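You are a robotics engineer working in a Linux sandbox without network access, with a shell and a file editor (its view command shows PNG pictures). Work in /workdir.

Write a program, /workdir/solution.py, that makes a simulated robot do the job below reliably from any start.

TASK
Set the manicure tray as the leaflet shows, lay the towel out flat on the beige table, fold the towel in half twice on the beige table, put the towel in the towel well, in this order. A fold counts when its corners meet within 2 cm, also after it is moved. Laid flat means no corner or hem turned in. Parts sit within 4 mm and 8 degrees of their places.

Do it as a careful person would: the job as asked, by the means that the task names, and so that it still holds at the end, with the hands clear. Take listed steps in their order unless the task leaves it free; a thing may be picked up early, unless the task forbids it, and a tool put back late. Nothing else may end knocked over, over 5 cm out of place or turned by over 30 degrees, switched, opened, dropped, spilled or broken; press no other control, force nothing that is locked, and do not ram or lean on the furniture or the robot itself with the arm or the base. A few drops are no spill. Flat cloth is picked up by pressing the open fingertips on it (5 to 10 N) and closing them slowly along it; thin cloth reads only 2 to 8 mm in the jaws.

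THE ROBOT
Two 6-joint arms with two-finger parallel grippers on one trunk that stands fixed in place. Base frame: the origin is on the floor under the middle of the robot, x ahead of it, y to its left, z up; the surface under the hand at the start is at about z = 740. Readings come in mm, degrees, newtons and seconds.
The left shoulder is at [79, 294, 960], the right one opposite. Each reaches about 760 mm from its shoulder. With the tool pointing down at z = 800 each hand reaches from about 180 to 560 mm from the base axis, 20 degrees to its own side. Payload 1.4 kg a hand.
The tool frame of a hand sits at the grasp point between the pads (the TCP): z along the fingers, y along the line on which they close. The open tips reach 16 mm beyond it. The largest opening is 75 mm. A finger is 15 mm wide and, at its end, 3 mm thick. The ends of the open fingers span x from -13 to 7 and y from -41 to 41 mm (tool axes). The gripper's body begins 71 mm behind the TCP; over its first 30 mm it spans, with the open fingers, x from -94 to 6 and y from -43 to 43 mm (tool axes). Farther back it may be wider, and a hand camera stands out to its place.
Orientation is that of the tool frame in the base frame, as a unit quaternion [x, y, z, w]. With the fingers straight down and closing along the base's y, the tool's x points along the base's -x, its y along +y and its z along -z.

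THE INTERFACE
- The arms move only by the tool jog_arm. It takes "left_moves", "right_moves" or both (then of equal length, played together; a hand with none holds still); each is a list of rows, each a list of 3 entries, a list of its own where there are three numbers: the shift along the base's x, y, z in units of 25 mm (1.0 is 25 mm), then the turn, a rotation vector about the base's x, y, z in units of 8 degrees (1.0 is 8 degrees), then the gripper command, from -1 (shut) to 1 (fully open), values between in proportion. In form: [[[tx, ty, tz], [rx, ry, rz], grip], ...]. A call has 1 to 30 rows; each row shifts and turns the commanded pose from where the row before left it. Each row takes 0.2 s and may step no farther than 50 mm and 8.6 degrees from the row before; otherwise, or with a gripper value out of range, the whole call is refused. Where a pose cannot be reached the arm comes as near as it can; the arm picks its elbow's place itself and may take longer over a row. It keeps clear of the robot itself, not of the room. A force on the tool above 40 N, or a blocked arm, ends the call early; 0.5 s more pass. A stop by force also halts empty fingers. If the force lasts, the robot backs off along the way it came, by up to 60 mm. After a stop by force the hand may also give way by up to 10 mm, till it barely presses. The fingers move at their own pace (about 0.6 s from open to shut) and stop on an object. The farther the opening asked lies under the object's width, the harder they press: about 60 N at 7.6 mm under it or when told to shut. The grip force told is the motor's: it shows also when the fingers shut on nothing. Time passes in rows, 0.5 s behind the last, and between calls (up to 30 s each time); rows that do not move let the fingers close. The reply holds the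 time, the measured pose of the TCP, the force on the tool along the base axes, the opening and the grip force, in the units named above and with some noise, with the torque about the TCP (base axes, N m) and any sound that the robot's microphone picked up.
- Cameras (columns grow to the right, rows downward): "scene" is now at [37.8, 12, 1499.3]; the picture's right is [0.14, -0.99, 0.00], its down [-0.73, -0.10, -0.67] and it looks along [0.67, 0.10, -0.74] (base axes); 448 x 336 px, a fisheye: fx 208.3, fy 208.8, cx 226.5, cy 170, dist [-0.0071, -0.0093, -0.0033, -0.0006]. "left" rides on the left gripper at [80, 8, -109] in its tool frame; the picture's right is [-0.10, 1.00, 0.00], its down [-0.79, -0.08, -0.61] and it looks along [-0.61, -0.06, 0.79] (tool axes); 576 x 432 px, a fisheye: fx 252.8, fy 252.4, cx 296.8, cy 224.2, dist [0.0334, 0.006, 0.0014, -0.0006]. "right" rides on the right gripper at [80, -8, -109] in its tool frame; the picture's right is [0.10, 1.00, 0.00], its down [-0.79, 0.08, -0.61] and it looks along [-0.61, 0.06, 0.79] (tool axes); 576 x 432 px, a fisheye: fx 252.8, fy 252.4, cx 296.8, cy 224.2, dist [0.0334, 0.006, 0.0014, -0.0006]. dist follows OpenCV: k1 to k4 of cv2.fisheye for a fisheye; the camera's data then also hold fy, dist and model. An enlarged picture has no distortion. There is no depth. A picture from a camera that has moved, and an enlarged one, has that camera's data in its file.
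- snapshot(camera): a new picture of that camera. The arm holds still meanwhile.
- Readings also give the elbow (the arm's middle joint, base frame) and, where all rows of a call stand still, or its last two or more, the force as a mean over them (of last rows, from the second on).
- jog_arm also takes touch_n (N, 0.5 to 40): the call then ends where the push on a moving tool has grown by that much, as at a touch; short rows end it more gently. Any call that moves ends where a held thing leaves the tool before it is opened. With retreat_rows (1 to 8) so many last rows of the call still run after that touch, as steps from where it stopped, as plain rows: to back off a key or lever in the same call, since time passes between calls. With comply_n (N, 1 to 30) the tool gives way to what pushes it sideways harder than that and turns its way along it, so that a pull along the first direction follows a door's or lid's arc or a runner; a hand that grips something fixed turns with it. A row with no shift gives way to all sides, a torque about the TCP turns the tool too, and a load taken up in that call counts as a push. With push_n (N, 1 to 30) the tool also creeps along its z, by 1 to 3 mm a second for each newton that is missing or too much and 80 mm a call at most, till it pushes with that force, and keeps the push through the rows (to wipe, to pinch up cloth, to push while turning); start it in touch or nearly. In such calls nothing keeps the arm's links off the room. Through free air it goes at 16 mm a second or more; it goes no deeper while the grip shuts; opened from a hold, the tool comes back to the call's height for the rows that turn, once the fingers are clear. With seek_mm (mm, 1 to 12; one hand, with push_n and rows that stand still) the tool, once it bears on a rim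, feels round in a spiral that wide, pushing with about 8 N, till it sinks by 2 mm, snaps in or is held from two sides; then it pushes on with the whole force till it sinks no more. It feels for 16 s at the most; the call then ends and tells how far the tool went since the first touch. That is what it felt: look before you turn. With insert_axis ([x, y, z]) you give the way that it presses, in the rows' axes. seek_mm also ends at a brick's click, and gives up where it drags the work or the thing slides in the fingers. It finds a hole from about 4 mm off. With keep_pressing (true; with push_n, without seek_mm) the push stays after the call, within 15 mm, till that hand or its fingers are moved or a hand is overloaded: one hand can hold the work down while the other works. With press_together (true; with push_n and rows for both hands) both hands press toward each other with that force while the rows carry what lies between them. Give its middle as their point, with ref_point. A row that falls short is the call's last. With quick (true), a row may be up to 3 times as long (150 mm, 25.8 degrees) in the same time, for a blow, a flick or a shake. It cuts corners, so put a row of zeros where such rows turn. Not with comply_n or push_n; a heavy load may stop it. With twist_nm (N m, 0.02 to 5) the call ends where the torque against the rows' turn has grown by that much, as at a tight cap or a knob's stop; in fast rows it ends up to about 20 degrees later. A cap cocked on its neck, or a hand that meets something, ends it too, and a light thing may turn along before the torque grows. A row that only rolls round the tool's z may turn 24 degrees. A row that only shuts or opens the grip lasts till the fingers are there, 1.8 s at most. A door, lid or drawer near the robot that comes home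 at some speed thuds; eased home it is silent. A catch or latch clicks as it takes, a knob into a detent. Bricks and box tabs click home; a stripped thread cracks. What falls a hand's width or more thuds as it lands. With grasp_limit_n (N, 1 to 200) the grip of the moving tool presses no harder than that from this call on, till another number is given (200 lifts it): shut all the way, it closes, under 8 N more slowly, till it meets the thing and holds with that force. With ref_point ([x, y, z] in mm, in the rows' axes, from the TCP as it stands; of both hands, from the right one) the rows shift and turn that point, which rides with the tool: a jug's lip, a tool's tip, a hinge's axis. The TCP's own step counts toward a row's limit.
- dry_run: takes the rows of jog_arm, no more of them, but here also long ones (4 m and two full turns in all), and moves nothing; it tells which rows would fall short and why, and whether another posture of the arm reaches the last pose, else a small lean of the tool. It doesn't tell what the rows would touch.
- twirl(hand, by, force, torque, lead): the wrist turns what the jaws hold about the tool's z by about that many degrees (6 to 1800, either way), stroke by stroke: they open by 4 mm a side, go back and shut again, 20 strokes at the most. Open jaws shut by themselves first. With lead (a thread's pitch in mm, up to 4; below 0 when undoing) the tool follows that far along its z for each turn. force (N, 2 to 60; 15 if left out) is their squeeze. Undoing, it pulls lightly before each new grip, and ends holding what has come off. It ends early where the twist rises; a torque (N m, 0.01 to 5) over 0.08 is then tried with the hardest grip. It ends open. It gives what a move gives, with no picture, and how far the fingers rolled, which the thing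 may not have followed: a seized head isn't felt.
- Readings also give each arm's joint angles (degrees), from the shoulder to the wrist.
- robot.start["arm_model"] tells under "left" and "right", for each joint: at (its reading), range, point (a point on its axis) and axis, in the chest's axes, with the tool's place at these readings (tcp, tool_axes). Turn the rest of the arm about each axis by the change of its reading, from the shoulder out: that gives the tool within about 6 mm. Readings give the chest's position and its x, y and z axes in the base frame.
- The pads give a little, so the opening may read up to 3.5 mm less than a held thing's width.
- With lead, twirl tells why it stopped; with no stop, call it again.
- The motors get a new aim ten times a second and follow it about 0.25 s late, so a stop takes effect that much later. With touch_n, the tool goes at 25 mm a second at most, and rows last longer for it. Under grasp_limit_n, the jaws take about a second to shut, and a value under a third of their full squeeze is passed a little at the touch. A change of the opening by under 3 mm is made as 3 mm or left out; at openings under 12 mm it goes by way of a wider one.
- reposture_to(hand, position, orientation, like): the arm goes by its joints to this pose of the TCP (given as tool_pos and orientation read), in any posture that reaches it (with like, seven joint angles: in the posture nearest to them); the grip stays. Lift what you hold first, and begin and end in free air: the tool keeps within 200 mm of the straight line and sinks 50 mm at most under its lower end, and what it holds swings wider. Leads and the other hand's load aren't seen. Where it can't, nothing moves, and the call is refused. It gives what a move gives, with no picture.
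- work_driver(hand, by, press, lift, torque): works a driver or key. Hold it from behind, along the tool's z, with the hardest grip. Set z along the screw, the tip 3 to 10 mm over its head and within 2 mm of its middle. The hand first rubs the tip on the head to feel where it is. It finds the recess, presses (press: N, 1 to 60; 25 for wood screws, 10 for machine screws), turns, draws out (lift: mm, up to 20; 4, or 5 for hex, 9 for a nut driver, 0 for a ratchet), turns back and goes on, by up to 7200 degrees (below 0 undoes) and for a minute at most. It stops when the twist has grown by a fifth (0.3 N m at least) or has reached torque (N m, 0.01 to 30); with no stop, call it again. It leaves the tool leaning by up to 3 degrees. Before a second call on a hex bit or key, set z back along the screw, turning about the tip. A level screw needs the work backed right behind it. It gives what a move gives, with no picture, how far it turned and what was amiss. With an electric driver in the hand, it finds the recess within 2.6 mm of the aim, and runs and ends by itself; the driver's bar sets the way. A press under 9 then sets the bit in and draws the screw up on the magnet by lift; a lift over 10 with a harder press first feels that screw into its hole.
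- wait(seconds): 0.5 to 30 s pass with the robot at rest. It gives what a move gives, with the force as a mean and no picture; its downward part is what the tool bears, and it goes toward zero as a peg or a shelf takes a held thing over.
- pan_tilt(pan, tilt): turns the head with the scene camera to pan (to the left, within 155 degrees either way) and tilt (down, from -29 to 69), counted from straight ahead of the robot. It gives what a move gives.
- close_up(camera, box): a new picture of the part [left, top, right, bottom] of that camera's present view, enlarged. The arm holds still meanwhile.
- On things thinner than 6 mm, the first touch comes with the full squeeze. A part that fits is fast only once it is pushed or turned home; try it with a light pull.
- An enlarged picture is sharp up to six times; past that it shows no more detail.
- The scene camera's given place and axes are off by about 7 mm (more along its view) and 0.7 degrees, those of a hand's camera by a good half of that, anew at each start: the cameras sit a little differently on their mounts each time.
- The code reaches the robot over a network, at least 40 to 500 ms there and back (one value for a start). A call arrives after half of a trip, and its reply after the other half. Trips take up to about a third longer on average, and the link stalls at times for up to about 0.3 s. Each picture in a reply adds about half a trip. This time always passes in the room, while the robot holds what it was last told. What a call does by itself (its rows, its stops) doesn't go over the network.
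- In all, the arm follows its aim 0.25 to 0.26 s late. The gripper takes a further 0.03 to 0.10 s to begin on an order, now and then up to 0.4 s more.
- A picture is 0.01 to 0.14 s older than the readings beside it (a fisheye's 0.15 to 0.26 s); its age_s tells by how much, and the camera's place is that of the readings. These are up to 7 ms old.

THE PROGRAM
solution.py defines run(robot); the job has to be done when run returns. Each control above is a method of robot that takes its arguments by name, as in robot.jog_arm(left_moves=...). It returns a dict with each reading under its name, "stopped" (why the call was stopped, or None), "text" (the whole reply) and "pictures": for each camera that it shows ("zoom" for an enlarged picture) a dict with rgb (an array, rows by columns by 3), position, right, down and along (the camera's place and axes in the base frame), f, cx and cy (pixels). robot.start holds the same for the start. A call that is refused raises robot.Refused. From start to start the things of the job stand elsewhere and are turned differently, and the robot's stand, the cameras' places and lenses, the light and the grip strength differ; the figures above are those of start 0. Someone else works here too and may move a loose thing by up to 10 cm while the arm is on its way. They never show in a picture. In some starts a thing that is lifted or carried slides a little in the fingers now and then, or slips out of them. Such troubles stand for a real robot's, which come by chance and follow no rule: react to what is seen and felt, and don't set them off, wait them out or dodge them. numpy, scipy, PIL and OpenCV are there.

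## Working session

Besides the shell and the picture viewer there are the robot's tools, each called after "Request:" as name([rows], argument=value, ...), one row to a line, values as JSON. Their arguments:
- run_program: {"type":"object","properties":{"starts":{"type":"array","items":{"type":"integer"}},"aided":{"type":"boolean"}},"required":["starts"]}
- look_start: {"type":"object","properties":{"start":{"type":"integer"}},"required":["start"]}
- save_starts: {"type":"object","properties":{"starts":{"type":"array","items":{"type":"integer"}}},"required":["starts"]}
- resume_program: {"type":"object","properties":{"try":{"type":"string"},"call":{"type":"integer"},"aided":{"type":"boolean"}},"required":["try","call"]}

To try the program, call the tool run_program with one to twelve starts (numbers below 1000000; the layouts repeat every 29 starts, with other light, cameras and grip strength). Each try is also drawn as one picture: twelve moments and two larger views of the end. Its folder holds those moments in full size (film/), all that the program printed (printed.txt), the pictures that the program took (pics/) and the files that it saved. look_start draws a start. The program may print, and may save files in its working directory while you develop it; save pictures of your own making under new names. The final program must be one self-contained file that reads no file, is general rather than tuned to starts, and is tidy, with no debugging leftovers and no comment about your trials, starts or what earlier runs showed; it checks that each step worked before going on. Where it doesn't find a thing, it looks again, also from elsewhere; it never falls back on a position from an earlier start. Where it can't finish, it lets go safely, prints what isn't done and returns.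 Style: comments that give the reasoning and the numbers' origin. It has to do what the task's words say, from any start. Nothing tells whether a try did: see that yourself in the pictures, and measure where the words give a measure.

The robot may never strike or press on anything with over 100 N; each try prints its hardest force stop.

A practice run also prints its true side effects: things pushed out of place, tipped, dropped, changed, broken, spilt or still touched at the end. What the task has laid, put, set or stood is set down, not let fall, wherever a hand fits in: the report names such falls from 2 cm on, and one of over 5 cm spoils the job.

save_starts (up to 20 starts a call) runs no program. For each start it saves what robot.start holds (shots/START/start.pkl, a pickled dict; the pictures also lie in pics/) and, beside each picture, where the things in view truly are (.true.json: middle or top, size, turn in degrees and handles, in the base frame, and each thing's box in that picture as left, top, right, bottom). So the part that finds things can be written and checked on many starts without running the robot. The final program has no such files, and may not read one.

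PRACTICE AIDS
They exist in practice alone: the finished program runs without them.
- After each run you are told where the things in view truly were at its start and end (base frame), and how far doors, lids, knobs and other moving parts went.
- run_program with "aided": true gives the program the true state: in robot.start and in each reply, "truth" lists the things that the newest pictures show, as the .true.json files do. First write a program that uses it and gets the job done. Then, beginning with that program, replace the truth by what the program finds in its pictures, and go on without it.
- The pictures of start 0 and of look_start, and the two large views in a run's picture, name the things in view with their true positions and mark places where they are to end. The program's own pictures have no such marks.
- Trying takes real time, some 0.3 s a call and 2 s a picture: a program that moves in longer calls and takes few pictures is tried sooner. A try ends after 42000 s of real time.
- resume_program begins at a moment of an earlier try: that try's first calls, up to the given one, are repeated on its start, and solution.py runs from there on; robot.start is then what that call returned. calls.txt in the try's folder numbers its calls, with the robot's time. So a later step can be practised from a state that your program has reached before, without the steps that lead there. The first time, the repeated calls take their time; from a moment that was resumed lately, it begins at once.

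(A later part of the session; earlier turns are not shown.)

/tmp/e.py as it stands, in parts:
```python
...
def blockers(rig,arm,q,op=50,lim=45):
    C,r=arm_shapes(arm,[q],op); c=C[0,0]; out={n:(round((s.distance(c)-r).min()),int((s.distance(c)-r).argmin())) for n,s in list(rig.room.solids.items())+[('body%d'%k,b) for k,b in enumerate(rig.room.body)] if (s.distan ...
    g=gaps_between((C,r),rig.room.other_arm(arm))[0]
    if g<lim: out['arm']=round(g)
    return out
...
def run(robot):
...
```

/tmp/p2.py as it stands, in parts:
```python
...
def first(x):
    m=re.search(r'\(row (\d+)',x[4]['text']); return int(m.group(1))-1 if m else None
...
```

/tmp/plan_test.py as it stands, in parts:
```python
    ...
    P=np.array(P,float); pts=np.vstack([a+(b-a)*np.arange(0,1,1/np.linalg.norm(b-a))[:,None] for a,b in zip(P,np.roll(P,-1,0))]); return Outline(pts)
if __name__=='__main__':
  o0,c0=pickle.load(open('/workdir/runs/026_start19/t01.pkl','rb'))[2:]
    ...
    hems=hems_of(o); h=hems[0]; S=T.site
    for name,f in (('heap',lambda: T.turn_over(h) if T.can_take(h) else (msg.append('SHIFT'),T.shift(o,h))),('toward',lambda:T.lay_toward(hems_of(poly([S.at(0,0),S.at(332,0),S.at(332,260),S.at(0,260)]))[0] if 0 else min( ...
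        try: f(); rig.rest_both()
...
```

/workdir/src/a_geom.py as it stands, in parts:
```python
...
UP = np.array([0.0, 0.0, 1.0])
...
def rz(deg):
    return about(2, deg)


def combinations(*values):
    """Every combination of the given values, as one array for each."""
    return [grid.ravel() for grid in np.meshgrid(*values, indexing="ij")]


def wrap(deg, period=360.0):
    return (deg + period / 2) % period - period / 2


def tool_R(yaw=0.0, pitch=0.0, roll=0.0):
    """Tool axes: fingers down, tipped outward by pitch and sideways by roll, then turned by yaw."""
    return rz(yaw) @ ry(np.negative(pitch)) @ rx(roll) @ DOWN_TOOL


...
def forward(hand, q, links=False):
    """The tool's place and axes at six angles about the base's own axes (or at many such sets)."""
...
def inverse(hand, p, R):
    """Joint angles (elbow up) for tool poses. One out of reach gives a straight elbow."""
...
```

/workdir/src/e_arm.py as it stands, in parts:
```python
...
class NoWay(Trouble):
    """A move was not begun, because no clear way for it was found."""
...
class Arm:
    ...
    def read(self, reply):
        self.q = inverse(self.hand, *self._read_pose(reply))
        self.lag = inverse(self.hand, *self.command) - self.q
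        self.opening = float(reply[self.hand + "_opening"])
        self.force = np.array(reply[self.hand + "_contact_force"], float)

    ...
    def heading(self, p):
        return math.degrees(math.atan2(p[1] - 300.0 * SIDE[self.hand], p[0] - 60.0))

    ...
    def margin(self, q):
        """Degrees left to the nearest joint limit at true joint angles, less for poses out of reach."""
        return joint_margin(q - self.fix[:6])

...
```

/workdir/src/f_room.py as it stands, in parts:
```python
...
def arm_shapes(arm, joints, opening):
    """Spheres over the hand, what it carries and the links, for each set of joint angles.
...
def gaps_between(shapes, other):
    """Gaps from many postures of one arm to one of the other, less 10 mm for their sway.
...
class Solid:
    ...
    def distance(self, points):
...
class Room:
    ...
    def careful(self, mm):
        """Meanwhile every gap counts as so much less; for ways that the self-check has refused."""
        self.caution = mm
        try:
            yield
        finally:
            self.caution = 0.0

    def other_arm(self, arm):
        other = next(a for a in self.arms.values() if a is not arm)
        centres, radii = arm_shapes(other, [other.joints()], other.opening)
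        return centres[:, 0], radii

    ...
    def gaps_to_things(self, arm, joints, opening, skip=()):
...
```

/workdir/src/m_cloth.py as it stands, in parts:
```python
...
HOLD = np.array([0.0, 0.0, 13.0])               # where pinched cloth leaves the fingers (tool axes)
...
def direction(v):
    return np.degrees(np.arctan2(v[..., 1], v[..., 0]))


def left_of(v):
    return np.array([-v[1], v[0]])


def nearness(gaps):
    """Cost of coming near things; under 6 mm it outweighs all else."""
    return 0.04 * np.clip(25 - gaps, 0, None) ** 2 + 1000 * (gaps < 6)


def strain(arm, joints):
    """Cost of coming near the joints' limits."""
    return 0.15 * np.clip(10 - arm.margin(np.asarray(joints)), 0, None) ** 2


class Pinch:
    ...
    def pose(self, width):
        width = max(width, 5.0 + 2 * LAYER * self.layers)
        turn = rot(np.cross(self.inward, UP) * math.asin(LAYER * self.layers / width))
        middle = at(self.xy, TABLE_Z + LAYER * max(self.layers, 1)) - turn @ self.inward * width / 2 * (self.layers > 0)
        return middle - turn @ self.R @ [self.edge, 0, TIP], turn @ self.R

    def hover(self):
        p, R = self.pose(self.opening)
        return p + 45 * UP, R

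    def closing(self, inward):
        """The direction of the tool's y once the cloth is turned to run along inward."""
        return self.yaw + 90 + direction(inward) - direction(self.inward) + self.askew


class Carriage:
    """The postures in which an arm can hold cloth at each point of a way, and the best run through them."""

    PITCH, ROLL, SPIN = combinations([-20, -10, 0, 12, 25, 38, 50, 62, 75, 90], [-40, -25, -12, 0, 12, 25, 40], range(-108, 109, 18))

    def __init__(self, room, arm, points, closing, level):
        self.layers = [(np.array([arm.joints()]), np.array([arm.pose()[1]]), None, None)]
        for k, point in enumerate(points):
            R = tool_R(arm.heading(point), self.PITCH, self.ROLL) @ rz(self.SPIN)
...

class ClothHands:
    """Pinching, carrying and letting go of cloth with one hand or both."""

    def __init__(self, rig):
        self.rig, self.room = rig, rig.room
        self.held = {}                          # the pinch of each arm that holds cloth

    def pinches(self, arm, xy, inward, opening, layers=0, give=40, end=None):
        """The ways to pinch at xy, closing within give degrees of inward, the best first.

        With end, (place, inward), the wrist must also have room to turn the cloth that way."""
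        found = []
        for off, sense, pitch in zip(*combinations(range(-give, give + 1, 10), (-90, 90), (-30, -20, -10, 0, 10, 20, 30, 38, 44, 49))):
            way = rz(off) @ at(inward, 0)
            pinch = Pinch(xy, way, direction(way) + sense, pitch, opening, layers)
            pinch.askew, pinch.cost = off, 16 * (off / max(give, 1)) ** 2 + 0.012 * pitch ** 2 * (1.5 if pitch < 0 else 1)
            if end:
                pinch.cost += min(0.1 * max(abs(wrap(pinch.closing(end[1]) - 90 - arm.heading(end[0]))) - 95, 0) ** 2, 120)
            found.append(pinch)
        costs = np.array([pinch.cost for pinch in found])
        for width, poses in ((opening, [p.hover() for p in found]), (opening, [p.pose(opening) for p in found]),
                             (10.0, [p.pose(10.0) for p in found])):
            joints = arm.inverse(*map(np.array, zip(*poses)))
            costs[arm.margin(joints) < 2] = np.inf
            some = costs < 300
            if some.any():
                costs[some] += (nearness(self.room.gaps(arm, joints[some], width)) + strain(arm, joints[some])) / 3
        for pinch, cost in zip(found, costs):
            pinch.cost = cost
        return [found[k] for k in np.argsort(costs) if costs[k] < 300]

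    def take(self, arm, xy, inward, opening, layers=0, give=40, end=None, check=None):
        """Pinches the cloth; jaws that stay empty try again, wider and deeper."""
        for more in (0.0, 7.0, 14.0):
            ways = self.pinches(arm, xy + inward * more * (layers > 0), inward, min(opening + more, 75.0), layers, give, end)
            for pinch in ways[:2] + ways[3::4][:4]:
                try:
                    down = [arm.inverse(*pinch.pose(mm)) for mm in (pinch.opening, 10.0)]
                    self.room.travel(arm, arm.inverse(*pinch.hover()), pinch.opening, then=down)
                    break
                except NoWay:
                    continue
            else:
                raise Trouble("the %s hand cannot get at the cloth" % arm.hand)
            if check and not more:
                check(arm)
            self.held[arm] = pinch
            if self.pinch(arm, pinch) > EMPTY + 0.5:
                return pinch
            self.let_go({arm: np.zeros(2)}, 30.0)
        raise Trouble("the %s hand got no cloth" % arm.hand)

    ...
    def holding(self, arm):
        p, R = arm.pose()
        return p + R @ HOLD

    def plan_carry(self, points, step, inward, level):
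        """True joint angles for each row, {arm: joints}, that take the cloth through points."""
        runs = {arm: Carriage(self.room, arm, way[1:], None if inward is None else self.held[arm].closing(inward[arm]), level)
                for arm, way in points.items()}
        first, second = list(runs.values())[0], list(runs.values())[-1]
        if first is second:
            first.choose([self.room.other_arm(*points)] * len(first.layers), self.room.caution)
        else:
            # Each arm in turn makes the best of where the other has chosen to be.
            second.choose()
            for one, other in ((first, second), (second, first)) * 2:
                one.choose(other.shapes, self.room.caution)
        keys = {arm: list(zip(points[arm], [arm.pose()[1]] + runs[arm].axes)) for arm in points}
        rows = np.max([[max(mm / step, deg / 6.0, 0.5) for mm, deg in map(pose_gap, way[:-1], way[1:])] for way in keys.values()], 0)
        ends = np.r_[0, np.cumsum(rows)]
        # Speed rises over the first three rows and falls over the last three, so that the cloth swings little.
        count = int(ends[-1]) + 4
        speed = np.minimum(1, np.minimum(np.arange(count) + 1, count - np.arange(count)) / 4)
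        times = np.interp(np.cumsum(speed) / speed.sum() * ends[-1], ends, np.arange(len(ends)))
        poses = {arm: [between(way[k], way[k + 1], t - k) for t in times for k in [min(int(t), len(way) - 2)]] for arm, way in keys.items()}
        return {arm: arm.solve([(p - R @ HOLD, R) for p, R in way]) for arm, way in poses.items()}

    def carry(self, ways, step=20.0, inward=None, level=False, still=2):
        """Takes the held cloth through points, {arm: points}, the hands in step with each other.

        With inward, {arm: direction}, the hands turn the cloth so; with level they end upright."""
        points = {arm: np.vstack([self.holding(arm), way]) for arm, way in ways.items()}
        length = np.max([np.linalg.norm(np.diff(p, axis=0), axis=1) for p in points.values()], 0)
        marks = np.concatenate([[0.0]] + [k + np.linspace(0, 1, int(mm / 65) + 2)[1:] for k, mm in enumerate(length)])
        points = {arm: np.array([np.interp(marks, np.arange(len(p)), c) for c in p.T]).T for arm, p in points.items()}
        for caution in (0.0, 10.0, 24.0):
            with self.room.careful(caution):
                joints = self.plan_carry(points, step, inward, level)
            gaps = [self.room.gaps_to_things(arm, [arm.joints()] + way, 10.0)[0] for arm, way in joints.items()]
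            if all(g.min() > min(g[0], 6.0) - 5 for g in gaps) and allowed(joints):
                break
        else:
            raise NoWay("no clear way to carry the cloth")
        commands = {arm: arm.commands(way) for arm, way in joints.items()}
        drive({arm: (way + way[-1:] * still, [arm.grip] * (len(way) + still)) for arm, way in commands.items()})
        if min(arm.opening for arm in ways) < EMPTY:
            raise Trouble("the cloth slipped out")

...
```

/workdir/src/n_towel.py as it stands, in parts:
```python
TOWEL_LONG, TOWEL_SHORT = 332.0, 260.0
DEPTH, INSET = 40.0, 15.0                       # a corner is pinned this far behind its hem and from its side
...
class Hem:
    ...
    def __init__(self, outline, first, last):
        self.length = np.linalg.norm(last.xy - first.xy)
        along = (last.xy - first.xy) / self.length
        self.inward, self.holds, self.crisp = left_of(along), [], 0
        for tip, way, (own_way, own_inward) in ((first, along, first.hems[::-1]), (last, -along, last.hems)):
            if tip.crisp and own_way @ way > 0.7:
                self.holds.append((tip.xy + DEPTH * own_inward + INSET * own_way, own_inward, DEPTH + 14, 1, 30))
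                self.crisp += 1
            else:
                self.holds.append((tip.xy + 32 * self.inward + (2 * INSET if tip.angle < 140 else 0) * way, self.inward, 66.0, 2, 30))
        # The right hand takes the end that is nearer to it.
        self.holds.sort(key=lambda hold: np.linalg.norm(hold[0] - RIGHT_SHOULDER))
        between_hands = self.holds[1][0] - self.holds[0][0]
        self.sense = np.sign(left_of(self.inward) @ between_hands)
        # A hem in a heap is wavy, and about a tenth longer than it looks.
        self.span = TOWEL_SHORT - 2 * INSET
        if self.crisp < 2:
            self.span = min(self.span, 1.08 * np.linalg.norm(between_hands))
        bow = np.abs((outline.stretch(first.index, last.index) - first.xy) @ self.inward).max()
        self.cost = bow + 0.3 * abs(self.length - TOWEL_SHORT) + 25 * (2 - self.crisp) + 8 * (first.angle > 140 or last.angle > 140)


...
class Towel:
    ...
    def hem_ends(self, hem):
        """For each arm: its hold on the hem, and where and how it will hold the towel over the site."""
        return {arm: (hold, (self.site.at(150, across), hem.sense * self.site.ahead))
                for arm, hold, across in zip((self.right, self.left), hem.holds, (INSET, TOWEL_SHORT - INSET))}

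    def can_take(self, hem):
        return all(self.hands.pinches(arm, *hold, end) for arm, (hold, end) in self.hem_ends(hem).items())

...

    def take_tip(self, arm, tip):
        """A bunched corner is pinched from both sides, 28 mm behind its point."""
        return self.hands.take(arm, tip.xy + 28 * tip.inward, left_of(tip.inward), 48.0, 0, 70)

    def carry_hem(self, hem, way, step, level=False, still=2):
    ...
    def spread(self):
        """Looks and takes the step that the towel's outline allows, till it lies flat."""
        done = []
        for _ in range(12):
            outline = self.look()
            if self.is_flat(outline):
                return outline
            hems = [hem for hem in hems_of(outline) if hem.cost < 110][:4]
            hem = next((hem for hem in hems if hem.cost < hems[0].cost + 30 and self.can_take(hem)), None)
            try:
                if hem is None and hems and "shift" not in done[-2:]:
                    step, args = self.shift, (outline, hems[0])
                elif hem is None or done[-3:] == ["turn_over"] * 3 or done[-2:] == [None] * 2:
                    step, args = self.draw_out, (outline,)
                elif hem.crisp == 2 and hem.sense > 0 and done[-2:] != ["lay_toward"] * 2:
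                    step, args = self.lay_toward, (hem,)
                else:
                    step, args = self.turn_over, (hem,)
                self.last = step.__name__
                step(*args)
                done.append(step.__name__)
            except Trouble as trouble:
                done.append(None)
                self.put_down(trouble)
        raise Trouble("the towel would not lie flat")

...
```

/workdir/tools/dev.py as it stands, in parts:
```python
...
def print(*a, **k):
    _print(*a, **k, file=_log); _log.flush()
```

```bash
cd /workdir && python - <<'E'
s=open('src/n_towel.py').read()
s=s.replace('''        self.inward, self.holds, self.crisp = left_of(along), [], 0
''','''        self.inward, self.holds, self.crisp = left_of(along), [], 0
        # A hem in a heap is wavy, and nearly a tenth longer than it looks.
        self.span = 1.08 * self.length
''')
s=s.replace('''                self.crisp += 1
            else:
                self.holds.append((tip.xy + 32 * self.inward + (2 * INSET if tip.angle < 140 else 0) * way, self.inward, 66.0, 2, 30))
''','''                self.crisp, self.span = self.crisp + 1, self.span - INSET
            else:
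                inset = 2 * INSET if tip.angle < 140 else 0.0
                self.holds.append((tip.xy + 32 * self.inward + inset * way, self.inward, 66.0, 2, 30))
                self.span -= inset
        self.span = TOWEL_SHORT - 2 * INSET if self.crisp == 2 else min(self.span, TOWEL_SHORT - 2 * INSET)
''')
s=s.replace('''        between_hands = self.holds[1][0] - self.holds[0][0]
        self.sense = np.sign(left_of(self.inward) @ between_hands)
        # A hem in a heap is wavy, and about a tenth longer than it looks.
        self.span = TOWEL_SHORT - 2 * INSET
        if self.crisp < 2:
            self.span = min(self.span, 1.08 * np.linalg.norm(between_hands))
''','''        self.sense = np.sign(left_of(self.inward) @ (self.holds[1][0] - self.holds[0][0]))
''')
open('src/n_towel.py','w').write(s)
E
export OMP_NUM_THREADS=1 OPENBLAS_NUM_THREADS=1; (python tools/plan_test.py $(seq 0 2 28) > /tmp/p1.txt 2>&1 &); python tools/plan_test.py $(seq 1 2 27) > /tmp/p2.txt 2>&1; sleep 15; sort -n /tmp/p1.txt /tmp/p2.txt | cut -c1-230
```

```text
0 [245. 164.] 0 reach 376 hem cost 75 span 220 [93] cpu 9 t 117 []
1 [245. 100.] 0 reach 425 hem cost 75 span 220 [93] cpu 10 t 115 []
2 [245. 136.] 0 reach 399 hem cost 75 span 220 [93] cpu 12 t 0 ['SHIFT', ('toward', 'no clear way to carry the cloth', [[627.0, 372.0, 1072.0], [626.0, 142.0, 1069.0]])]
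3 [295. 120.] 0 reach 361 hem cost 75 span 220 [93] cpu 9 t 116 []
4 [245. 200.] -2 reach 358 hem cost 75 span 220 [93] cpu 6 t 59 [('heap', 'the right hand cannot get at the cloth', [[471.0, 279.0, 747.0], [263.0, -300.0, 1245.0]])]
5 [270. 144.] 0 reach 368 hem cost 75 span 220 [93] cpu 11 t 116 []
6 [245. 200.] -2 reach 358 hem cost 75 span 220 [93] cpu 14 t 0 [('toward', 'no clear way to carry the cloth', [[608.0, 418.0, 1074.0], [596.0, 192.0, 1065.0]])]
7 [245. 256.] -7 reach 332 hem cost 75 span 220 [93] cpu 5 t 62 ['SHIFT', ('heap', 'the left hand cannot get at the cloth', [[263.0, 300.0, 1245.0], [263.0, -300.0, 1245.0]])]
8 [245.  64.] 0 reach 448 hem cost 75 span 220 [93] cpu 9 t 115 []
9 [290. 200.] -10 reach 355 hem cost 75 span 220 [93] cpu 7 t 117 []
10 [245.  84.] 0 reach 436 hem cost 75 span 220 [93] cpu 9 t 115 []
11 [250. 228.] -7 reach 357 hem cost 75 span 220 [93] cpu 8 t 118 []
12 [260. 168.] 0 reach 358 hem cost 75 span 220 [93] cpu 8 t 117 []
13 [295. 100.] 0 reach 375 hem cost 75 span 220 [93] cpu 7 t 117 []
14 [245. 180.] 0 reach 362 hem cost 75 span 220 [93] cpu 8 t 81 ['SHIFT']
15 [295. 136.] -2 reach 361 hem cost 75 span 220 [93] cpu 9 t 115 []
16 [245. 168.] 0 reach 373 hem cost 75 span 220 [93] cpu 4 t 82 ['SHIFT']
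17 [295. 168.] -7 reach 362 hem cost 75 span 220 [93] cpu 4 t 83 ['SHIFT']
18 [245. 100.] 0 reach 425 hem cost 75 span 220 [93] cpu 8 t 116 []
19 [245. 136.] 0 reach 399 hem cost 75 span 220 [93] cpu 8 t 118 []
20 [245.  64.] 0 reach 448 hem cost 75 span 220 [93] cpu 4 t 78 ['SHIFT']
21 [240. 256.] -5 reach 320 hem cost 75 span 220 [93] cpu 7 t 121 []
22 [245. 176.] 0 reach 366 hem cost 75 span 220 [93] cpu 7 t 120 []
23 [245.  48.] 0 reach 458 hem cost 75 span 220 [93] cpu 12 t 113 []
24 [245. 148.] 0 reach 390 hem cost 75 span 220 [93] cpu 4 t 59 [('heap', 'the right hand cannot get at the cloth', [[474.0, 281.0, 739.0], [263.0, -300.0, 1245.0]])]
25 [280. 168.] -2 reach 351 hem cost 75 span 220 [93] cpu 11 t 60 [('heap', 'no clear way to carry the cloth', [[261.0, 402.0, 1100.0], [255.0, 176.0, 1102.0]])]
26 [245. 164.] 0 reach 376 hem cost 75 span 220 [93] cpu 7 t 118 []
27 [285. 272.] 0 reach 222 hem cost 75 span 220 [93] cpu 4 t 59 ['SHIFT', ('heap', 'the left hand cannot get at the cloth', [[263.0, 300.0, 1245.0], [263.0, -300.0, 1245.0]])]
28 [245. 124.] 0 reach 408 hem cost 75 span 220 [93] cpu 7 t 114 []
```

```bash
cd /workdir && python - <<'E'
s=open('src/m_cloth.py').read()
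s=s.replace('''    def pinches(self, arm, xy, inward, opening, layers=0, give=40, end=None):
        """The ways to pinch at xy, closing within give degrees of inward, the best first.

        With end, (place, inward), the wrist must also have room to turn the cloth that way."""''','''    def pinches(self, arm, xy, inward, opening, layers=0, give=40, end=None, beside=None):
        """The ways to pinch at xy, closing within give degrees of inward, the best first.

        With end, (place, inward), the wrist must also have room to turn the cloth that way;
        beside are the shapes of the other arm where that is to come."""''')
s=s.replace('''                costs[some] += (nearness(self.room.gaps(arm, joints[some], width)) + strain(arm, joints[some])) / 3
''','''                gaps, shapes = self.room.gaps_to_things(arm, joints[some], width)
                for other in [self.room.other_arm(arm)] + [beside] * (beside is not None):
                    gaps = np.minimum(gaps, gaps_between(shapes, other))
                costs[some] += (nearness(gaps) + strain(arm, joints[some])) / 3
''')
s=s.replace("def take(self, arm, xy, inward, opening, layers=0, give=40, end=None, check=None):","def take(self, arm, xy, inward, opening, layers=0, give=40, end=None, beside=None, check=None):")
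s=s.replace("layers, give, end)\n            for pinch in","layers, give, end, beside)\n            for pinch in")
open('src/m_cloth.py','w').write(s)
s=open('src/n_towel.py').read()
a=s.index("    def can_take(self, hem):"); b=s.index("    def take_tip(self")
s=s[:a]+'''    def room_for_right(self, hem):
        """Shapes of the right arm at its end of the hem that leave the left one room at its own, or None."""
        ends, best = self.hem_ends(hem), (np.inf, None)
        for pinch in self.hands.pinches(self.right, *ends[self.right][0], ends[self.right][1])[:18:3]:
            joints = [self.right.inverse(*pose) for pose in (pinch.hover(), pinch.pose(10.0))]
            centres, radii = arm_shapes(self.right, joints, pinch.opening)
            shapes = np.hstack(centres.swapaxes(0, 1)), np.tile(radii + 6, 2)
            left = self.hands.pinches(self.left, *ends[self.left][0], ends[self.left][1], shapes)
            if left and left[0].cost + pinch.cost < best[0]:
                best = left[0].cost + pinch.cost, shapes
                if left[0].cost < 8:
                    break
        return best[1]

    def take_hem(self, hem):
        ends = self.hem_ends(hem)
        self.hands.take(self.left, *ends[self.left][0], ends[self.left][1], self.room_for_right(hem))
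        self.hands.take(self.right, *ends[self.right][0], ends[self.right][1])
        self.hands.carry({arm: [self.hands.holding(arm) + 60 * UP] for arm in ends}, 22)

'''+s[b:]
s=s.replace('''        return self.hands.take(arm, tip.xy + 28 * tip.inward, left_of(tip.inward), 48.0, 0, 70)
''','''        # Where a thing is in the way, it is taken farther in.
        for depth in (28, 45, 65, 90):
            hold = tip.xy + depth * tip.inward, left_of(tip.inward), 48.0, 0, 70
            if self.hands.pinches(arm, *hold):
                return self.hands.take(arm, *hold)
        raise NoWay("the %s hand cannot get at the towel" % arm.hand)
''')
s=s.replace("and self.can_take(hem))","and self.room_for_right(hem))")
open('src/n_towel.py','w').write(s)
E
sed -i 's/T.can_take(h)/T.room_for_right(h)/' tools/plan_test.py; sed -n '/^def gaps_between/,/^class Solid/p' src/f_room.py | head -5
cat > /tmp/dbg.py <<'E'
import sys; sys.argv=sys.argv[:1]+sys.argv[1:]
src=open('/workdir/tools/plan_test.py').read()
src=src.replace("if __name__=='__main__':","""
_pc=ClothHands.plan_carry
def pc(self,points,*a):
    j=_pc(self,points,*a)
    for arm,w in j.items():
        g=self.room.gaps_to_things(arm,w,10.)[0]
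        if g.min()<2: k=g.argmin(); print('  ',arm.hand,k,len(g),round(g.min()),arm.forward(w[k])[0].round(),w[k].round(),blockers(self.rig,arm,w[k],10,15))
    return j
ClothHands.plan_carry=pc
if 1:""")
exec(src)
E
export OMP_NUM_THREADS=1 OPENBLAS_NUM_THREADS=1; python /tmp/dbg.py 2 6 25 2>&1 | cut -c1-200
```

```text
def gaps_between(shapes, other):
    """Gaps from many postures of one arm to one of the other, less 10 mm for their sway.

    The robot's self-check keeps a hand some 20 to 30 mm farther off the other arm's links."""
    def coarse(centres, radii):
   left 25 34 -7 [357. 374. 835.] [ -8.  38.  15. -30.  30. -63.] {'sill': (-7, 223)}
   left 25 34 1 [358. 373. 835.] [-10.  40.  13. -28.  33. -60.] {'sill': (4, 223)}
2 [245. 136.] 0 reach 399 hem cost 75 span 220 [93] cpu 8 t 81 ['SHIFT']
   right 31 36 -12 [305. 207. 784.] [ 66.  61. -31. -56.   0.  26.] {'set file': (-12, 223)}
   right 29 38 -4 [334. 203. 819.] [ 64.  47.  -5. -87.  -5.  14.] {'set block': (3, 223), 'set file': (-1, 222)}
   right 29 39 -21 [339. 202. 824.] [  62.   44.    5. -100.    0.   19.] {'set block': (-13, 223), 'set file': (-5, 222)}
6 [245. 200.] -2 reach 358 hem cost 75 span 220 [93] cpu 12 t 0 [('toward', 'no clear way to carry the cloth', [[608.0, 421.0, 1075.0], [596.0, 192.0, 1065.0]])]
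   right 0 6 -12 [375. 175. 719.] [ 61.  67. -25. -74. -15.   8.] {'tray': (14, 122)}
   right 40 41 -16 [536. 170. 764.] [ 47.  73. -38. -85.  -2.  34.] {'tray': (2, 224), 'set lotion': (5, 217), 'set cleanser': (-9, 213), 'set block': (-2, 212), 'set cup': (-7, 224), 'set jar': (-16,
   right 37 38 -19 [536. 170. 764.] [ 47.  73. -38. -85.  -2.  34.] {'tray': (2, 224), 'set lotion': (5, 217), 'set cleanser': (-9, 213), 'set block': (-2, 212), 'set cup': (-7, 224), 'set jar': (-16,
   right 37 38 -27 [538. 168. 764.] [ 43.  73. -37. -85.  13.  37.] {'tray': (-6, 224), 'set cleanser': (-17, 214), 'set block': (-19, 212), 'set jar': (-15, 224)}
25 [280. 168.] -2 reach 351 hem cost 75 span 220 [93] cpu 14 t 60 [('heap', 'no clear way to carry the cloth', [[261.0, 402.0, 1100.0], [255.0, 176.0, 1102.0]])]
```

```bash
cd /workdir && python - <<'E'
s=open('src/m_cloth.py').read()
a=s.index("class Carriage:"); b=s.index("class ClothHands:")
s=s[:a]+'''class Postures:
    """Ways for an arm to hold cloth at about one point, with their costs."""

    def __init__(self, points, axes, joints, cost=None, shapes=None):
        self.points, self.axes, self.joints, self.cost, self.shapes = points, axes, joints, cost, shapes


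class Carriage:
    """The postures in which an arm can hold cloth along a way, and the best run through them."""

    PITCH, ROLL, SPIN = combinations([-20, -10, 0, 12, 25, 38, 50, 62, 75, 90], [-40, -25, -12, 0, 12, 25, 40], range(-108, 109, 18))
    # Where the hand has no room, the cloth may be held this far off the way.
    DODGES = np.array([[0, 0, 0], [0, 15, 8], [0, -15, 0], [0, 0, 25], [-30, 10, 0], [0, 15, 45], [-60, 15, 10], [0, 0, 75]], float)

    def __init__(self, room, arm, points, closing, level):
        self.layers = [Postures(points[:1], arm.pose()[1][None], arm.joints()[None])]
        for k, point in enumerate(points[1:], 1):
            R = tool_R(arm.heading(point), self.PITCH, self.ROLL) @ rz(self.SPIN)
            # Jaws that end turned against the cloth, or slanting, leave it twisted.
            late = (k / (len(points) - 1)) ** 4
            awkward = late * level * (0.03 * np.degrees(np.arcsin(R[:, 2, 1])) ** 2 + 30 * (1 + R[:, 2, 2]))
            if closing is not None:
                awkward += late * 0.02 * wrap(direction(R[..., 1]) - closing) ** 2
            found = []
            for dodge in self.DODGES:
                joints = arm.inverse(point + dodge - R @ HOLD, R)
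                # Only postures that the arm can get to from the last point are worth testing.
                some = (arm.margin(joints) > 3) & (spatial.distance.cdist(joints, self.layers[-1].joints, "chebyshev").min(1) < 45)
                if some.any():
                    gaps, (centres, radii) = room.gaps_to_things(arm, joints[some], 10.0)
                    cost = awkward[some] + strain(arm, joints[some]) + nearness(gaps) + (0.4 + 0.6 * late) * np.linalg.norm(dodge)
                    best = np.argsort(cost)[:400]
                    found.append((np.tile(point + dodge, (len(best), 1)), R[some][best], joints[some][best], cost[best],
                                  centres[:, best].swapaxes(0, 1)))
                    if cost.min() < 25 + 0.7 * np.linalg.norm(dodge):
                        break
            if not found:
                raise NoWay("the cloth cannot be carried so far")
            *columns, centres = map(np.concatenate, zip(*found))
            self.layers.append(Postures(*columns, (centres.swapaxes(0, 1), radii)))
        self.keys = self.shapes = None

    def choose(self, others=None, caution=0.0):
        """Picks tool axes that change little and keep clear of the other arm's shapes."""
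        best, backs = np.zeros(1), []
        for k, (last, layer) in enumerate(zip(self.layers, self.layers[1:])):
            cos = (layer.axes.reshape(-1, 9) @ last.axes.reshape(-1, 9).T - 1) / 2
            total = (best + 0.008 * np.degrees(np.arccos(np.clip(cos, -1, 1))) ** 2
                     + 0.002 * spatial.distance.cdist(layer.joints, last.joints, "sqeuclidean"))
            best = total.min(1) + layer.cost + (nearness(gaps_between(layer.shapes, others[k]) - caution) if others else 0)
            backs.append(total.argmin(1))
        k, self.keys, self.shapes = best.argmin(), [], []
        for layer, back in zip(self.layers[:0:-1], backs[::-1]):
            self.keys.insert(0, (layer.points[k], layer.axes[k]))
            self.shapes.insert(0, (layer.shapes[0][:, k], layer.shapes[1]))
            k = back[k]
        self.keys.insert(0, (self.layers[0].points[0], self.layers[0].axes[0]))


'''+s[b:]
a=s.index("    def plan_carry("); b=s.index("        rows = np.max([[max(mm / step")
s=s[:a]+'''    def plan_carry(self, ways, spacing, step, inward, level):
        """True joint angles for each row, {arm: joints}, that take the cloth along its ways."""
        points = {arm: np.vstack([self.holding(arm), way]) for arm, way in ways.items()}
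        length = np.max([np.linalg.norm(np.diff(p, axis=0), axis=1) for p in points.values()], 0)
        marks = np.concatenate([[0.0]] + [k + np.linspace(0, 1, int(mm / spacing) + 2)[1:] for k, mm in enumerate(length)])
        runs = {arm: Carriage(self.room, arm, np.array([np.interp(marks, np.arange(len(p)), c) for c in p.T]).T,
                              None if inward is None else self.held[arm].closing(inward[arm]), level) for arm, p in points.items()}
        first, second = list(runs.values())[0], list(runs.values())[-1]
        if first is second:
            first.choose([self.room.other_arm(*ways)] * len(marks), self.room.caution)
        else:
            # Each arm in turn makes the best of where the other has chosen to be.
            second.choose()
            for one, other in ((first, second), (second, first)) * 2:
                one.choose(other.shapes, self.room.caution)
        keys = {arm: run.keys for arm, run in runs.items()}
'''+s[b:]
a=s.index("        points = {arm: np.vstack([self.holding(arm), way]) for arm, way in ways.items()}",s.index("    def carry(")); b=s.index("            gaps = [self.room.gaps_to_things(arm, [arm.joints()] + way")
s=s[:a]+'''        for caution, spacing in ((0.0, 65.0), (10.0, 40.0), (24.0, 28.0)):
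            with self.room.careful(caution):
                joints = self.plan_carry(ways, spacing, step, inward, level)
'''+s[b:]
open('src/m_cloth.py','w').write(s)
E
export OMP_NUM_THREADS=1 OPENBLAS_NUM_THREADS=1; (python /tmp/dbg.py $(seq 0 2 28) > /tmp/p1.txt 2>&1 &); python /tmp/dbg.py $(seq 1 2 27) > /tmp/p2.txt 2>&1; sleep 20; cat /tmp/p1.txt /tmp/p2.txt | sed 's/hem cost 75 span 220 .93.//' | cut -c1-200
```

```text
0 [245. 164.] 0 reach 376  cpu 10 t 116 []
   left 25 34 -7 [357. 374. 835.] [ -8.  38.  15. -30.  30. -63.] {'sill': (-7, 223)}
2 [245. 136.] 0 reach 399  cpu 10 t 82 ['SHIFT']
   right 0 6 0 [318. 151. 743.] [ 66.  67. -33. -47. -10.  29.] {'tray': (0, 54), 'set lotion': (3, 221)}
   right 33 41 -21 [525. 200. 813.] [ 40.  72. -39. -92.  40.  36.] {'tray': (0, 224), 'set file': (-21, 215), 'set pusher': (-7, 220)}
   right 32 44 -2 [514. 205. 845.] [ 50.  66. -42. -74.   4.  52.] {'set pusher': (2, 224)}
4 [245. 200.] -2 reach 358  cpu 22 t 120 []
   right 31 36 -12 [305. 207. 784.] [ 66.  61. -31. -56.   0.  26.] {'set file': (-12, 223)}
   right 28 39 -5 [350. 202. 842.] [ 61.  43.  -0. -94.  -4.   6.] {'set block': (7, 223), 'set file': (-2, 223)}
   right 39 56 -17 [345. 201. 832.] [ 61.  43.   4. -99.   3.  22.] {'set block': (-9, 224), 'set file': (4, 222)}
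6 [245. 200.] -2 reach 358  cpu 19 t 0 [('toward', 'no clear way to carry the cloth', [[608.0, 421.0, 1075.0], [596.0, 192.0, 1065.0]])]
8 [245.  64.] 0 reach 448  cpu 10 t 115 []
   right 0 6 -9 [343. 128. 722.] [ 62.  59. -12. -72. -13.  11.] {}
10 [245.  84.] 0 reach 436  cpu 10 t 115 []
   right 0 6 -4 [316. 147. 726.] [ 66.  67. -29. -53. -15.   7.] {}
12 [260. 168.] 0 reach 358  cpu 10 t 117 []
   right 0 6 -9 [265. 160. 734.] [ 68.  49.   9. -93.   1.  27.] {'tray': (-9, 96)}
   left 28 36 1 [344. 418. 825.] [ -0.  31.  27. -48.  32. -61.] {'sill': (1, 224)}
14 [245. 180.] 0 reach 362  cpu 8 t 83 ['SHIFT']
16 [245. 168.] 0 reach 373  cpu 4 t 81 ['SHIFT']
   right 0 6 -5 [323.  78. 734.] [ 62.  50.   5. -76. -19.   0.] {'tray': (-5, 74)}
18 [245. 100.] 0 reach 425  cpu 9 t 114 []
20 [245.  64.] 0 reach 448  cpu 4 t 78 ['SHIFT']
   right 0 6 -21 [265. 251. 709.] [ 74.  67. -18. -89. -14.   9.] {'body0': (10, 218)}
22 [245. 176.] 0 reach 366  cpu 9 t 119 []
24 [245. 148.] 0 reach 390  cpu 4 t 59 [('heap', 'the right hand cannot get at the cloth', [[460.0, 280.0, 738.0], [263.0, -300.0, 1245.0]])]
   right 0 6 0 [293. 119. 730.] [ 67.  58. -11. -62. -15.   7.] {'tray': (14, 126)}
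26 [245. 164.] 0 reach 376  cpu 10 t 117 []
   right 0 6 -1 [342. 131. 730.] [ 62.  59. -13. -70. -16.   5.] {}
1 [245. 100.] 0 reach 425  cpu 11 t 114 []
   right 0 6 -2 [358.  70. 746.] [ 57.  57. -16. -54. -12.  18.] {'tray': (-2, 54)}
3 [295. 120.] 0 reach 361  cpu 10 t 115 []
   right 0 6 -5 [331.  98. 726.] [ 61.  53.   0. -77. -14.   9.] {'tray': (15, 126)}
   left 24 37 -11 [405. 368. 875.] [ -3.  22.  17. -42.  43.  63.] {'sill': (-11, 203)}
5 [270. 144.] 0 reach 368  cpu 14 t 117 []
   right 0 6 -3 [268. 229. 727.] [ 70.  62. -16. -80.   1.  27.] {'tray': (4, 223)}
7 [245. 256.] -7 reach 332  cpu 6 t 62 ['SHIFT', ('heap', 'the left hand cannot get at the towel', [[263.0, 300.0, 1245.0], [263.0, -300.0, 1245.0]])]
   right 0 6 -9 [341. 134. 742.] [ 61.  58. -15. -64.  -4.  33.] {'tray': (-9, 54)}
9 [290. 200.] -10 reach 355  cpu 10 t 119 []
   right 0 6 -3 [285. 184. 728.] [ 70.  63. -21. -67. -15.   7.] {}
11 [250. 228.] -7 reach 357  cpu 9 t 117 []
   right 0 6 -10 [340. 148. 720.] [ 63.  63. -20. -67. -14.   9.] {}
13 [295. 100.] 0 reach 375  cpu 9 t 117 []
15 [295. 136.] -2 reach 361  cpu 10 t 114 []
17 [295. 168.] -7 reach 362  cpu 4 t 83 ['SHIFT']
   right 0 6 -14 [321. 228. 716.] [ 68.  73. -35. -68. -15.   8.] {'tray': (14, 223)}
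19 [245. 136.] 0 reach 399  cpu 10 t 117 []
   right 0 7 -30 [320. 240. 701.] [ 69.  74. -34. -75. -13.  12.] {'tray': (-3, 212)}
   right 0 6 -3 [264. 231. 727.] [ 70.  62. -16. -80.   3.  30.] {}
21 [240. 256.] -5 reach 320  cpu 9 t 122 []
   right 30 34 1 [301.  57. 778.] [ 54.  35.  18. -78.  13.  28.] {'set block': (1, 223), 'set file': (11, 221)}
23 [245.  48.] 0 reach 458  cpu 11 t 114 []
   right 0 6 -12 [375. 175. 719.] [ 61.  67. -25. -74. -15.   8.] {'tray': (14, 122)}
25 [280. 168.] -2 reach 351  cpu 10 t 117 []
   right 0 6 -6 [307. 251. 724.] [ 66.  71. -34. -70.   8.  37.] {}
27 [285. 272.] 0 reach 222  cpu 5 t 62 ['SHIFT', ('heap', 'the left hand cannot get at the towel', [[263.0, 300.0, 1245.0], [263.0, -300.0, 1245.0]])]
```

```bash
cd /workdir && cat > /tmp/dbg2.py <<'E'
src=open('/tmp/dbg.py').read().replace("ClothHands.plan_carry=pc","""ClothHands.plan_carry=pc
_ch=Carriage.choose
def ch(self,others=None,caution=0.):
    _ch(self,others,caution)
    if caution>20 and others:
        for k,(L,(p,R)) in enumerate(zip(self.layers[1:],self.keys[1:])):
            i=np.argmin(np.abs(L.axes-R).sum((1,2))+np.abs(L.points-p).sum(1)); print(k,p.round(),L.joints[i].round(),round(L.cost[i]),round(L.cost.min()),len(L.cost),gaps_between((L.shapes[0][:,[i]],L.shapes[1]),others[k]).round())
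        print()
Carriage.choose=ch""")
exec(src)
E
export OMP_NUM_THREADS=1; python /tmp/dbg2.py 6 | tail -46 | cut -c1-150
```

```text
16 [322. 442. 777.] [  7.  33.  29. -52.  23. -67.] 3 3 400 [76.]
17 [309. 442. 763.] [  8.  34.  32. -56.  23. -66.] 5 3 400 [41.]
18 [296. 443. 750.] [  8.  35.  35. -60.  23. -65.] 7 4 400 [45.]

0 [ 598.  200. 1042.] [ 43.  54. -38. -91.  11.  90.] 0 0 28 [78.]
1 [ 574.  201. 1031.] [ 40.  51. -34. -92.  29.  73.] 0 0 67 [55.]
2 [ 550.  202. 1020.] [ 41.  48. -28. -94.  29.  55.] 0 0 108 [50.]
3 [ 526.  203. 1010.] [ 42.  46. -24. -96.  30.  38.] 0 0 167 [63.]
4 [502. 204. 999.] [ 42.  44. -19. -98.  32.  20.] 0 0 241 [71.]
5 [478. 205. 988.] [  43.   41.  -12. -103.   32.   20.] 0 0 295 [80.]
6 [454. 206. 977.] [  45.   39.   -5. -107.   32.   20.] 1 0 334 [87.]
7 [439. 207. 956.] [ 46.  42. -17. -85.  31.  22.] 1 1 362 [74.]
8 [425. 207. 935.] [ 47.  41. -11. -90.  31.  22.] 1 1 382 [91.]
9 [411. 208. 915.] [ 48.  41.  -6. -95.  31.  22.] 1 1 400 [56.]
10 [397. 208. 894.] [  49.   41.   -1. -100.   32.   22.] 2 1 400 [59.]
11 [382. 209. 873.] [ 50.  46. -14. -80.  30.  23.] 2 1 400 [47.]
12 [368. 210. 852.] [ 52.  46.  -9. -84.  31.  23.] 3 2 400 [49.]
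13 [354. 210. 832.] [ 59.  43.   2. -95.  13.  37.] 17 3 400 [48.]
14 [340. 211. 811.] [ 66.  46.   1. -96. -15.  -3.] 22 5 400 [36.]
15 [326. 211. 790.] [  67.   48.    3. -100.  -15.   -3.] 22 17 400 [68.]
16 [312. 212. 777.] [  70.   49.    5. -103.  -17.   14.] 29 21 400 [76.]
17 [299. 213. 763.] [ 65.  52.  -7. -83.   0.   0.] 18 18 400 [41.]
18 [286. 213. 750.] [ 66.  53.  -5. -86.  -0.   0.] 25 15 400 [45.]

0 [ 608.  429. 1042.] [  3.  26. -13. -62.  20. -83.] 0 0 54 [78.]
1 [ 584.  430. 1031.] [ -1.  28. -10. -62.  36. -78.] 0 0 188 [55.]
2 [ 560.  431. 1020.] [ -1.  23.  -1. -66.  37. -77.] 0 0 332 [50.]
3 [ 536.  433. 1010.] [ -0.  25.  -9. -47.  34. -75.] 0 0 400 [63.]
4 [512. 434. 999.] [ -0.  20.   0. -51.  34. -74.] 0 0 400 [71.]
5 [488. 435. 988.] [  1.  25.  -9. -33.  31. -72.] 0 0 400 [80.]
6 [464. 436. 977.] [  2.  31. -18. -17.  27. -72.] 0 0 400 [87.]
7 [449. 436. 956.] [  2.  28.  -9. -23.  27. -71.] 0 0 400 [74.]
8 [435. 437. 935.] [  4.  36. -17. -11.  24. -72.] 0 0 400 [91.]
9 [421. 438. 915.] [ -0.  41. -12. -12.  37. -63.] 1 1 400 [56.]
10 [407. 438. 894.] [ -0.  40.  -5. -17.  37. -62.] 1 1 400 [59.]
11 [392. 439. 873.] [  0.  39.   1. -22.  36. -62.] 1 1 400 [47.]
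12 [378. 439. 852.] [  0.  39.   6. -27.  36. -61.] 2 2 400 [49.]
13 [364. 440. 832.] [  1.  40.  11. -32.  36. -60.] 2 2 400 [48.]
14 [350. 441. 811.] [  2.  46.   7. -26.  32. -62.] 5 3 400 [42.]
15 [336. 441. 790.] [  1.  43.  19. -41.  35. -58.] 4 3 400 [47.]
16 [322. 442. 777.] [  7.  33.  29. -52.  23. -67.] 3 3 400 [76.]
17 [309. 442. 763.] [  8.  34.  32. -56.  23. -66.] 5 3 400 [41.]
18 [296. 443. 750.] [  8.  35.  35. -60.  23. -65.] 7 4 400 [45.]

   right 39 56 -17 [345. 201. 832.] [ 61.  43.   4. -99.   3.  22.] {'set block': (-9, 224), 'set file': (4, 222)}
6 [245. 200.] -2 reach 358 hem cost 75 span 220 [93] cpu 18 t 0 [('toward', 'no clear way to carry the cloth', [[608.0, 421.0, 1075.0], [596.0, 192.0,
```

```bash
cd /workdir && python - <<'E'
s=open('src/m_cloth.py').read()
s=s.replace('''    def __init__(self, points, axes, joints, cost=None, shapes=None):
        self.points, self.axes, self.joints, self.cost, self.shapes = points, axes, joints, cost, shapes
''','''    def __init__(self, points, axes, joints, gaps, cost=None, shapes=None):
        self.points, self.axes, self.joints, self.gaps, self.cost, self.shapes = points, axes, joints, gaps, cost, shapes
''')
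s=s.replace("self.layers = [Postures(points[:1], arm.pose()[1][None], arm.joints()[None])]","self.layers = [Postures(points[:1], arm.pose()[1][None], arm.joints()[None], room.gaps_to_things(arm, [arm.joints()], 10.0)[0])]")
s=s.replace('''joints[some][best], cost[best],
                                  centres[:, best].swapaxes(0, 1)))''','''joints[some][best], gaps[best],
                                  cost[best], centres[:, best].swapaxes(0, 1)))''')
s=s.replace('''            cos = (layer.axes.reshape(-1, 9) @ last.axes.reshape(-1, 9).T - 1) / 2
            total = (best + 0.008 * np.degrees(np.arccos(np.clip(cos, -1, 1))) ** 2
                     + 0.002 * spatial.distance.cdist(layer.joints, last.joints, "sqeuclidean"))
''','''            turn = np.arccos(np.clip((layer.axes.reshape(-1, 9) @ last.axes.reshape(-1, 9).T - 1) / 2, -1, 1))
            # The camera, 150 mm from the cloth, must not swing farther than there is room at both ends.
            swing = np.clip(150 * turn - np.clip(layer.gaps[:, None], 8, None) - np.clip(last.gaps, 8, None), 0, None)
            total = (best + 0.008 * np.degrees(turn) ** 2 + 0.05 * swing ** 2
                     + 0.002 * spatial.distance.cdist(layer.joints, last.joints, "sqeuclidean"))
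''')
open('src/m_cloth.py','w').write(s)
s=open('/tmp/dbg.py').read().replace("if g.min()<2:","if g[3:].min()<2 and len(g)>9:"); open('/tmp/dbg.py','w').write(s)
E
export OMP_NUM_THREADS=1 OPENBLAS_NUM_THREADS=1; (python /tmp/dbg.py 2 4 6 14 > /tmp/p1.txt 2>&1 &); python /tmp/dbg.py 5 23 25 21 12 > /tmp/p2.txt 2>&1; sleep 5; cat /tmp/p1.txt /tmp/p2.txt | sed 's/hem cost 75 span 220 .93.//' | cut -c1-200
```

```text
2 [245. 136.] 0 reach 399  cpu 6 t 81 ['SHIFT']
4 [245. 200.] -2 reach 358  cpu 10 t 118 []
   right 31 35 -7 [298. 208. 778.] [ 69.  63. -33. -55.  -9.  22.] {'set file': (-7, 223)}
6 [245. 200.] -2 reach 358  cpu 13 t 118 []
14 [245. 180.] 0 reach 362  cpu 5 t 82 ['SHIFT']
5 [270. 144.] 0 reach 368  cpu 8 t 116 []
   right 30 34 1 [301.  57. 778.] [ 54.  35.  18. -78.  13.  28.] {'set block': (1, 223), 'set file': (11, 221)}
23 [245.  48.] 0 reach 458  cpu 11 t 113 []
25 [280. 168.] -2 reach 351  cpu 12 t 117 []
21 [240. 256.] -5 reach 320  cpu 9 t 122 []
12 [260. 168.] 0 reach 358  cpu 9 t 117 []
```

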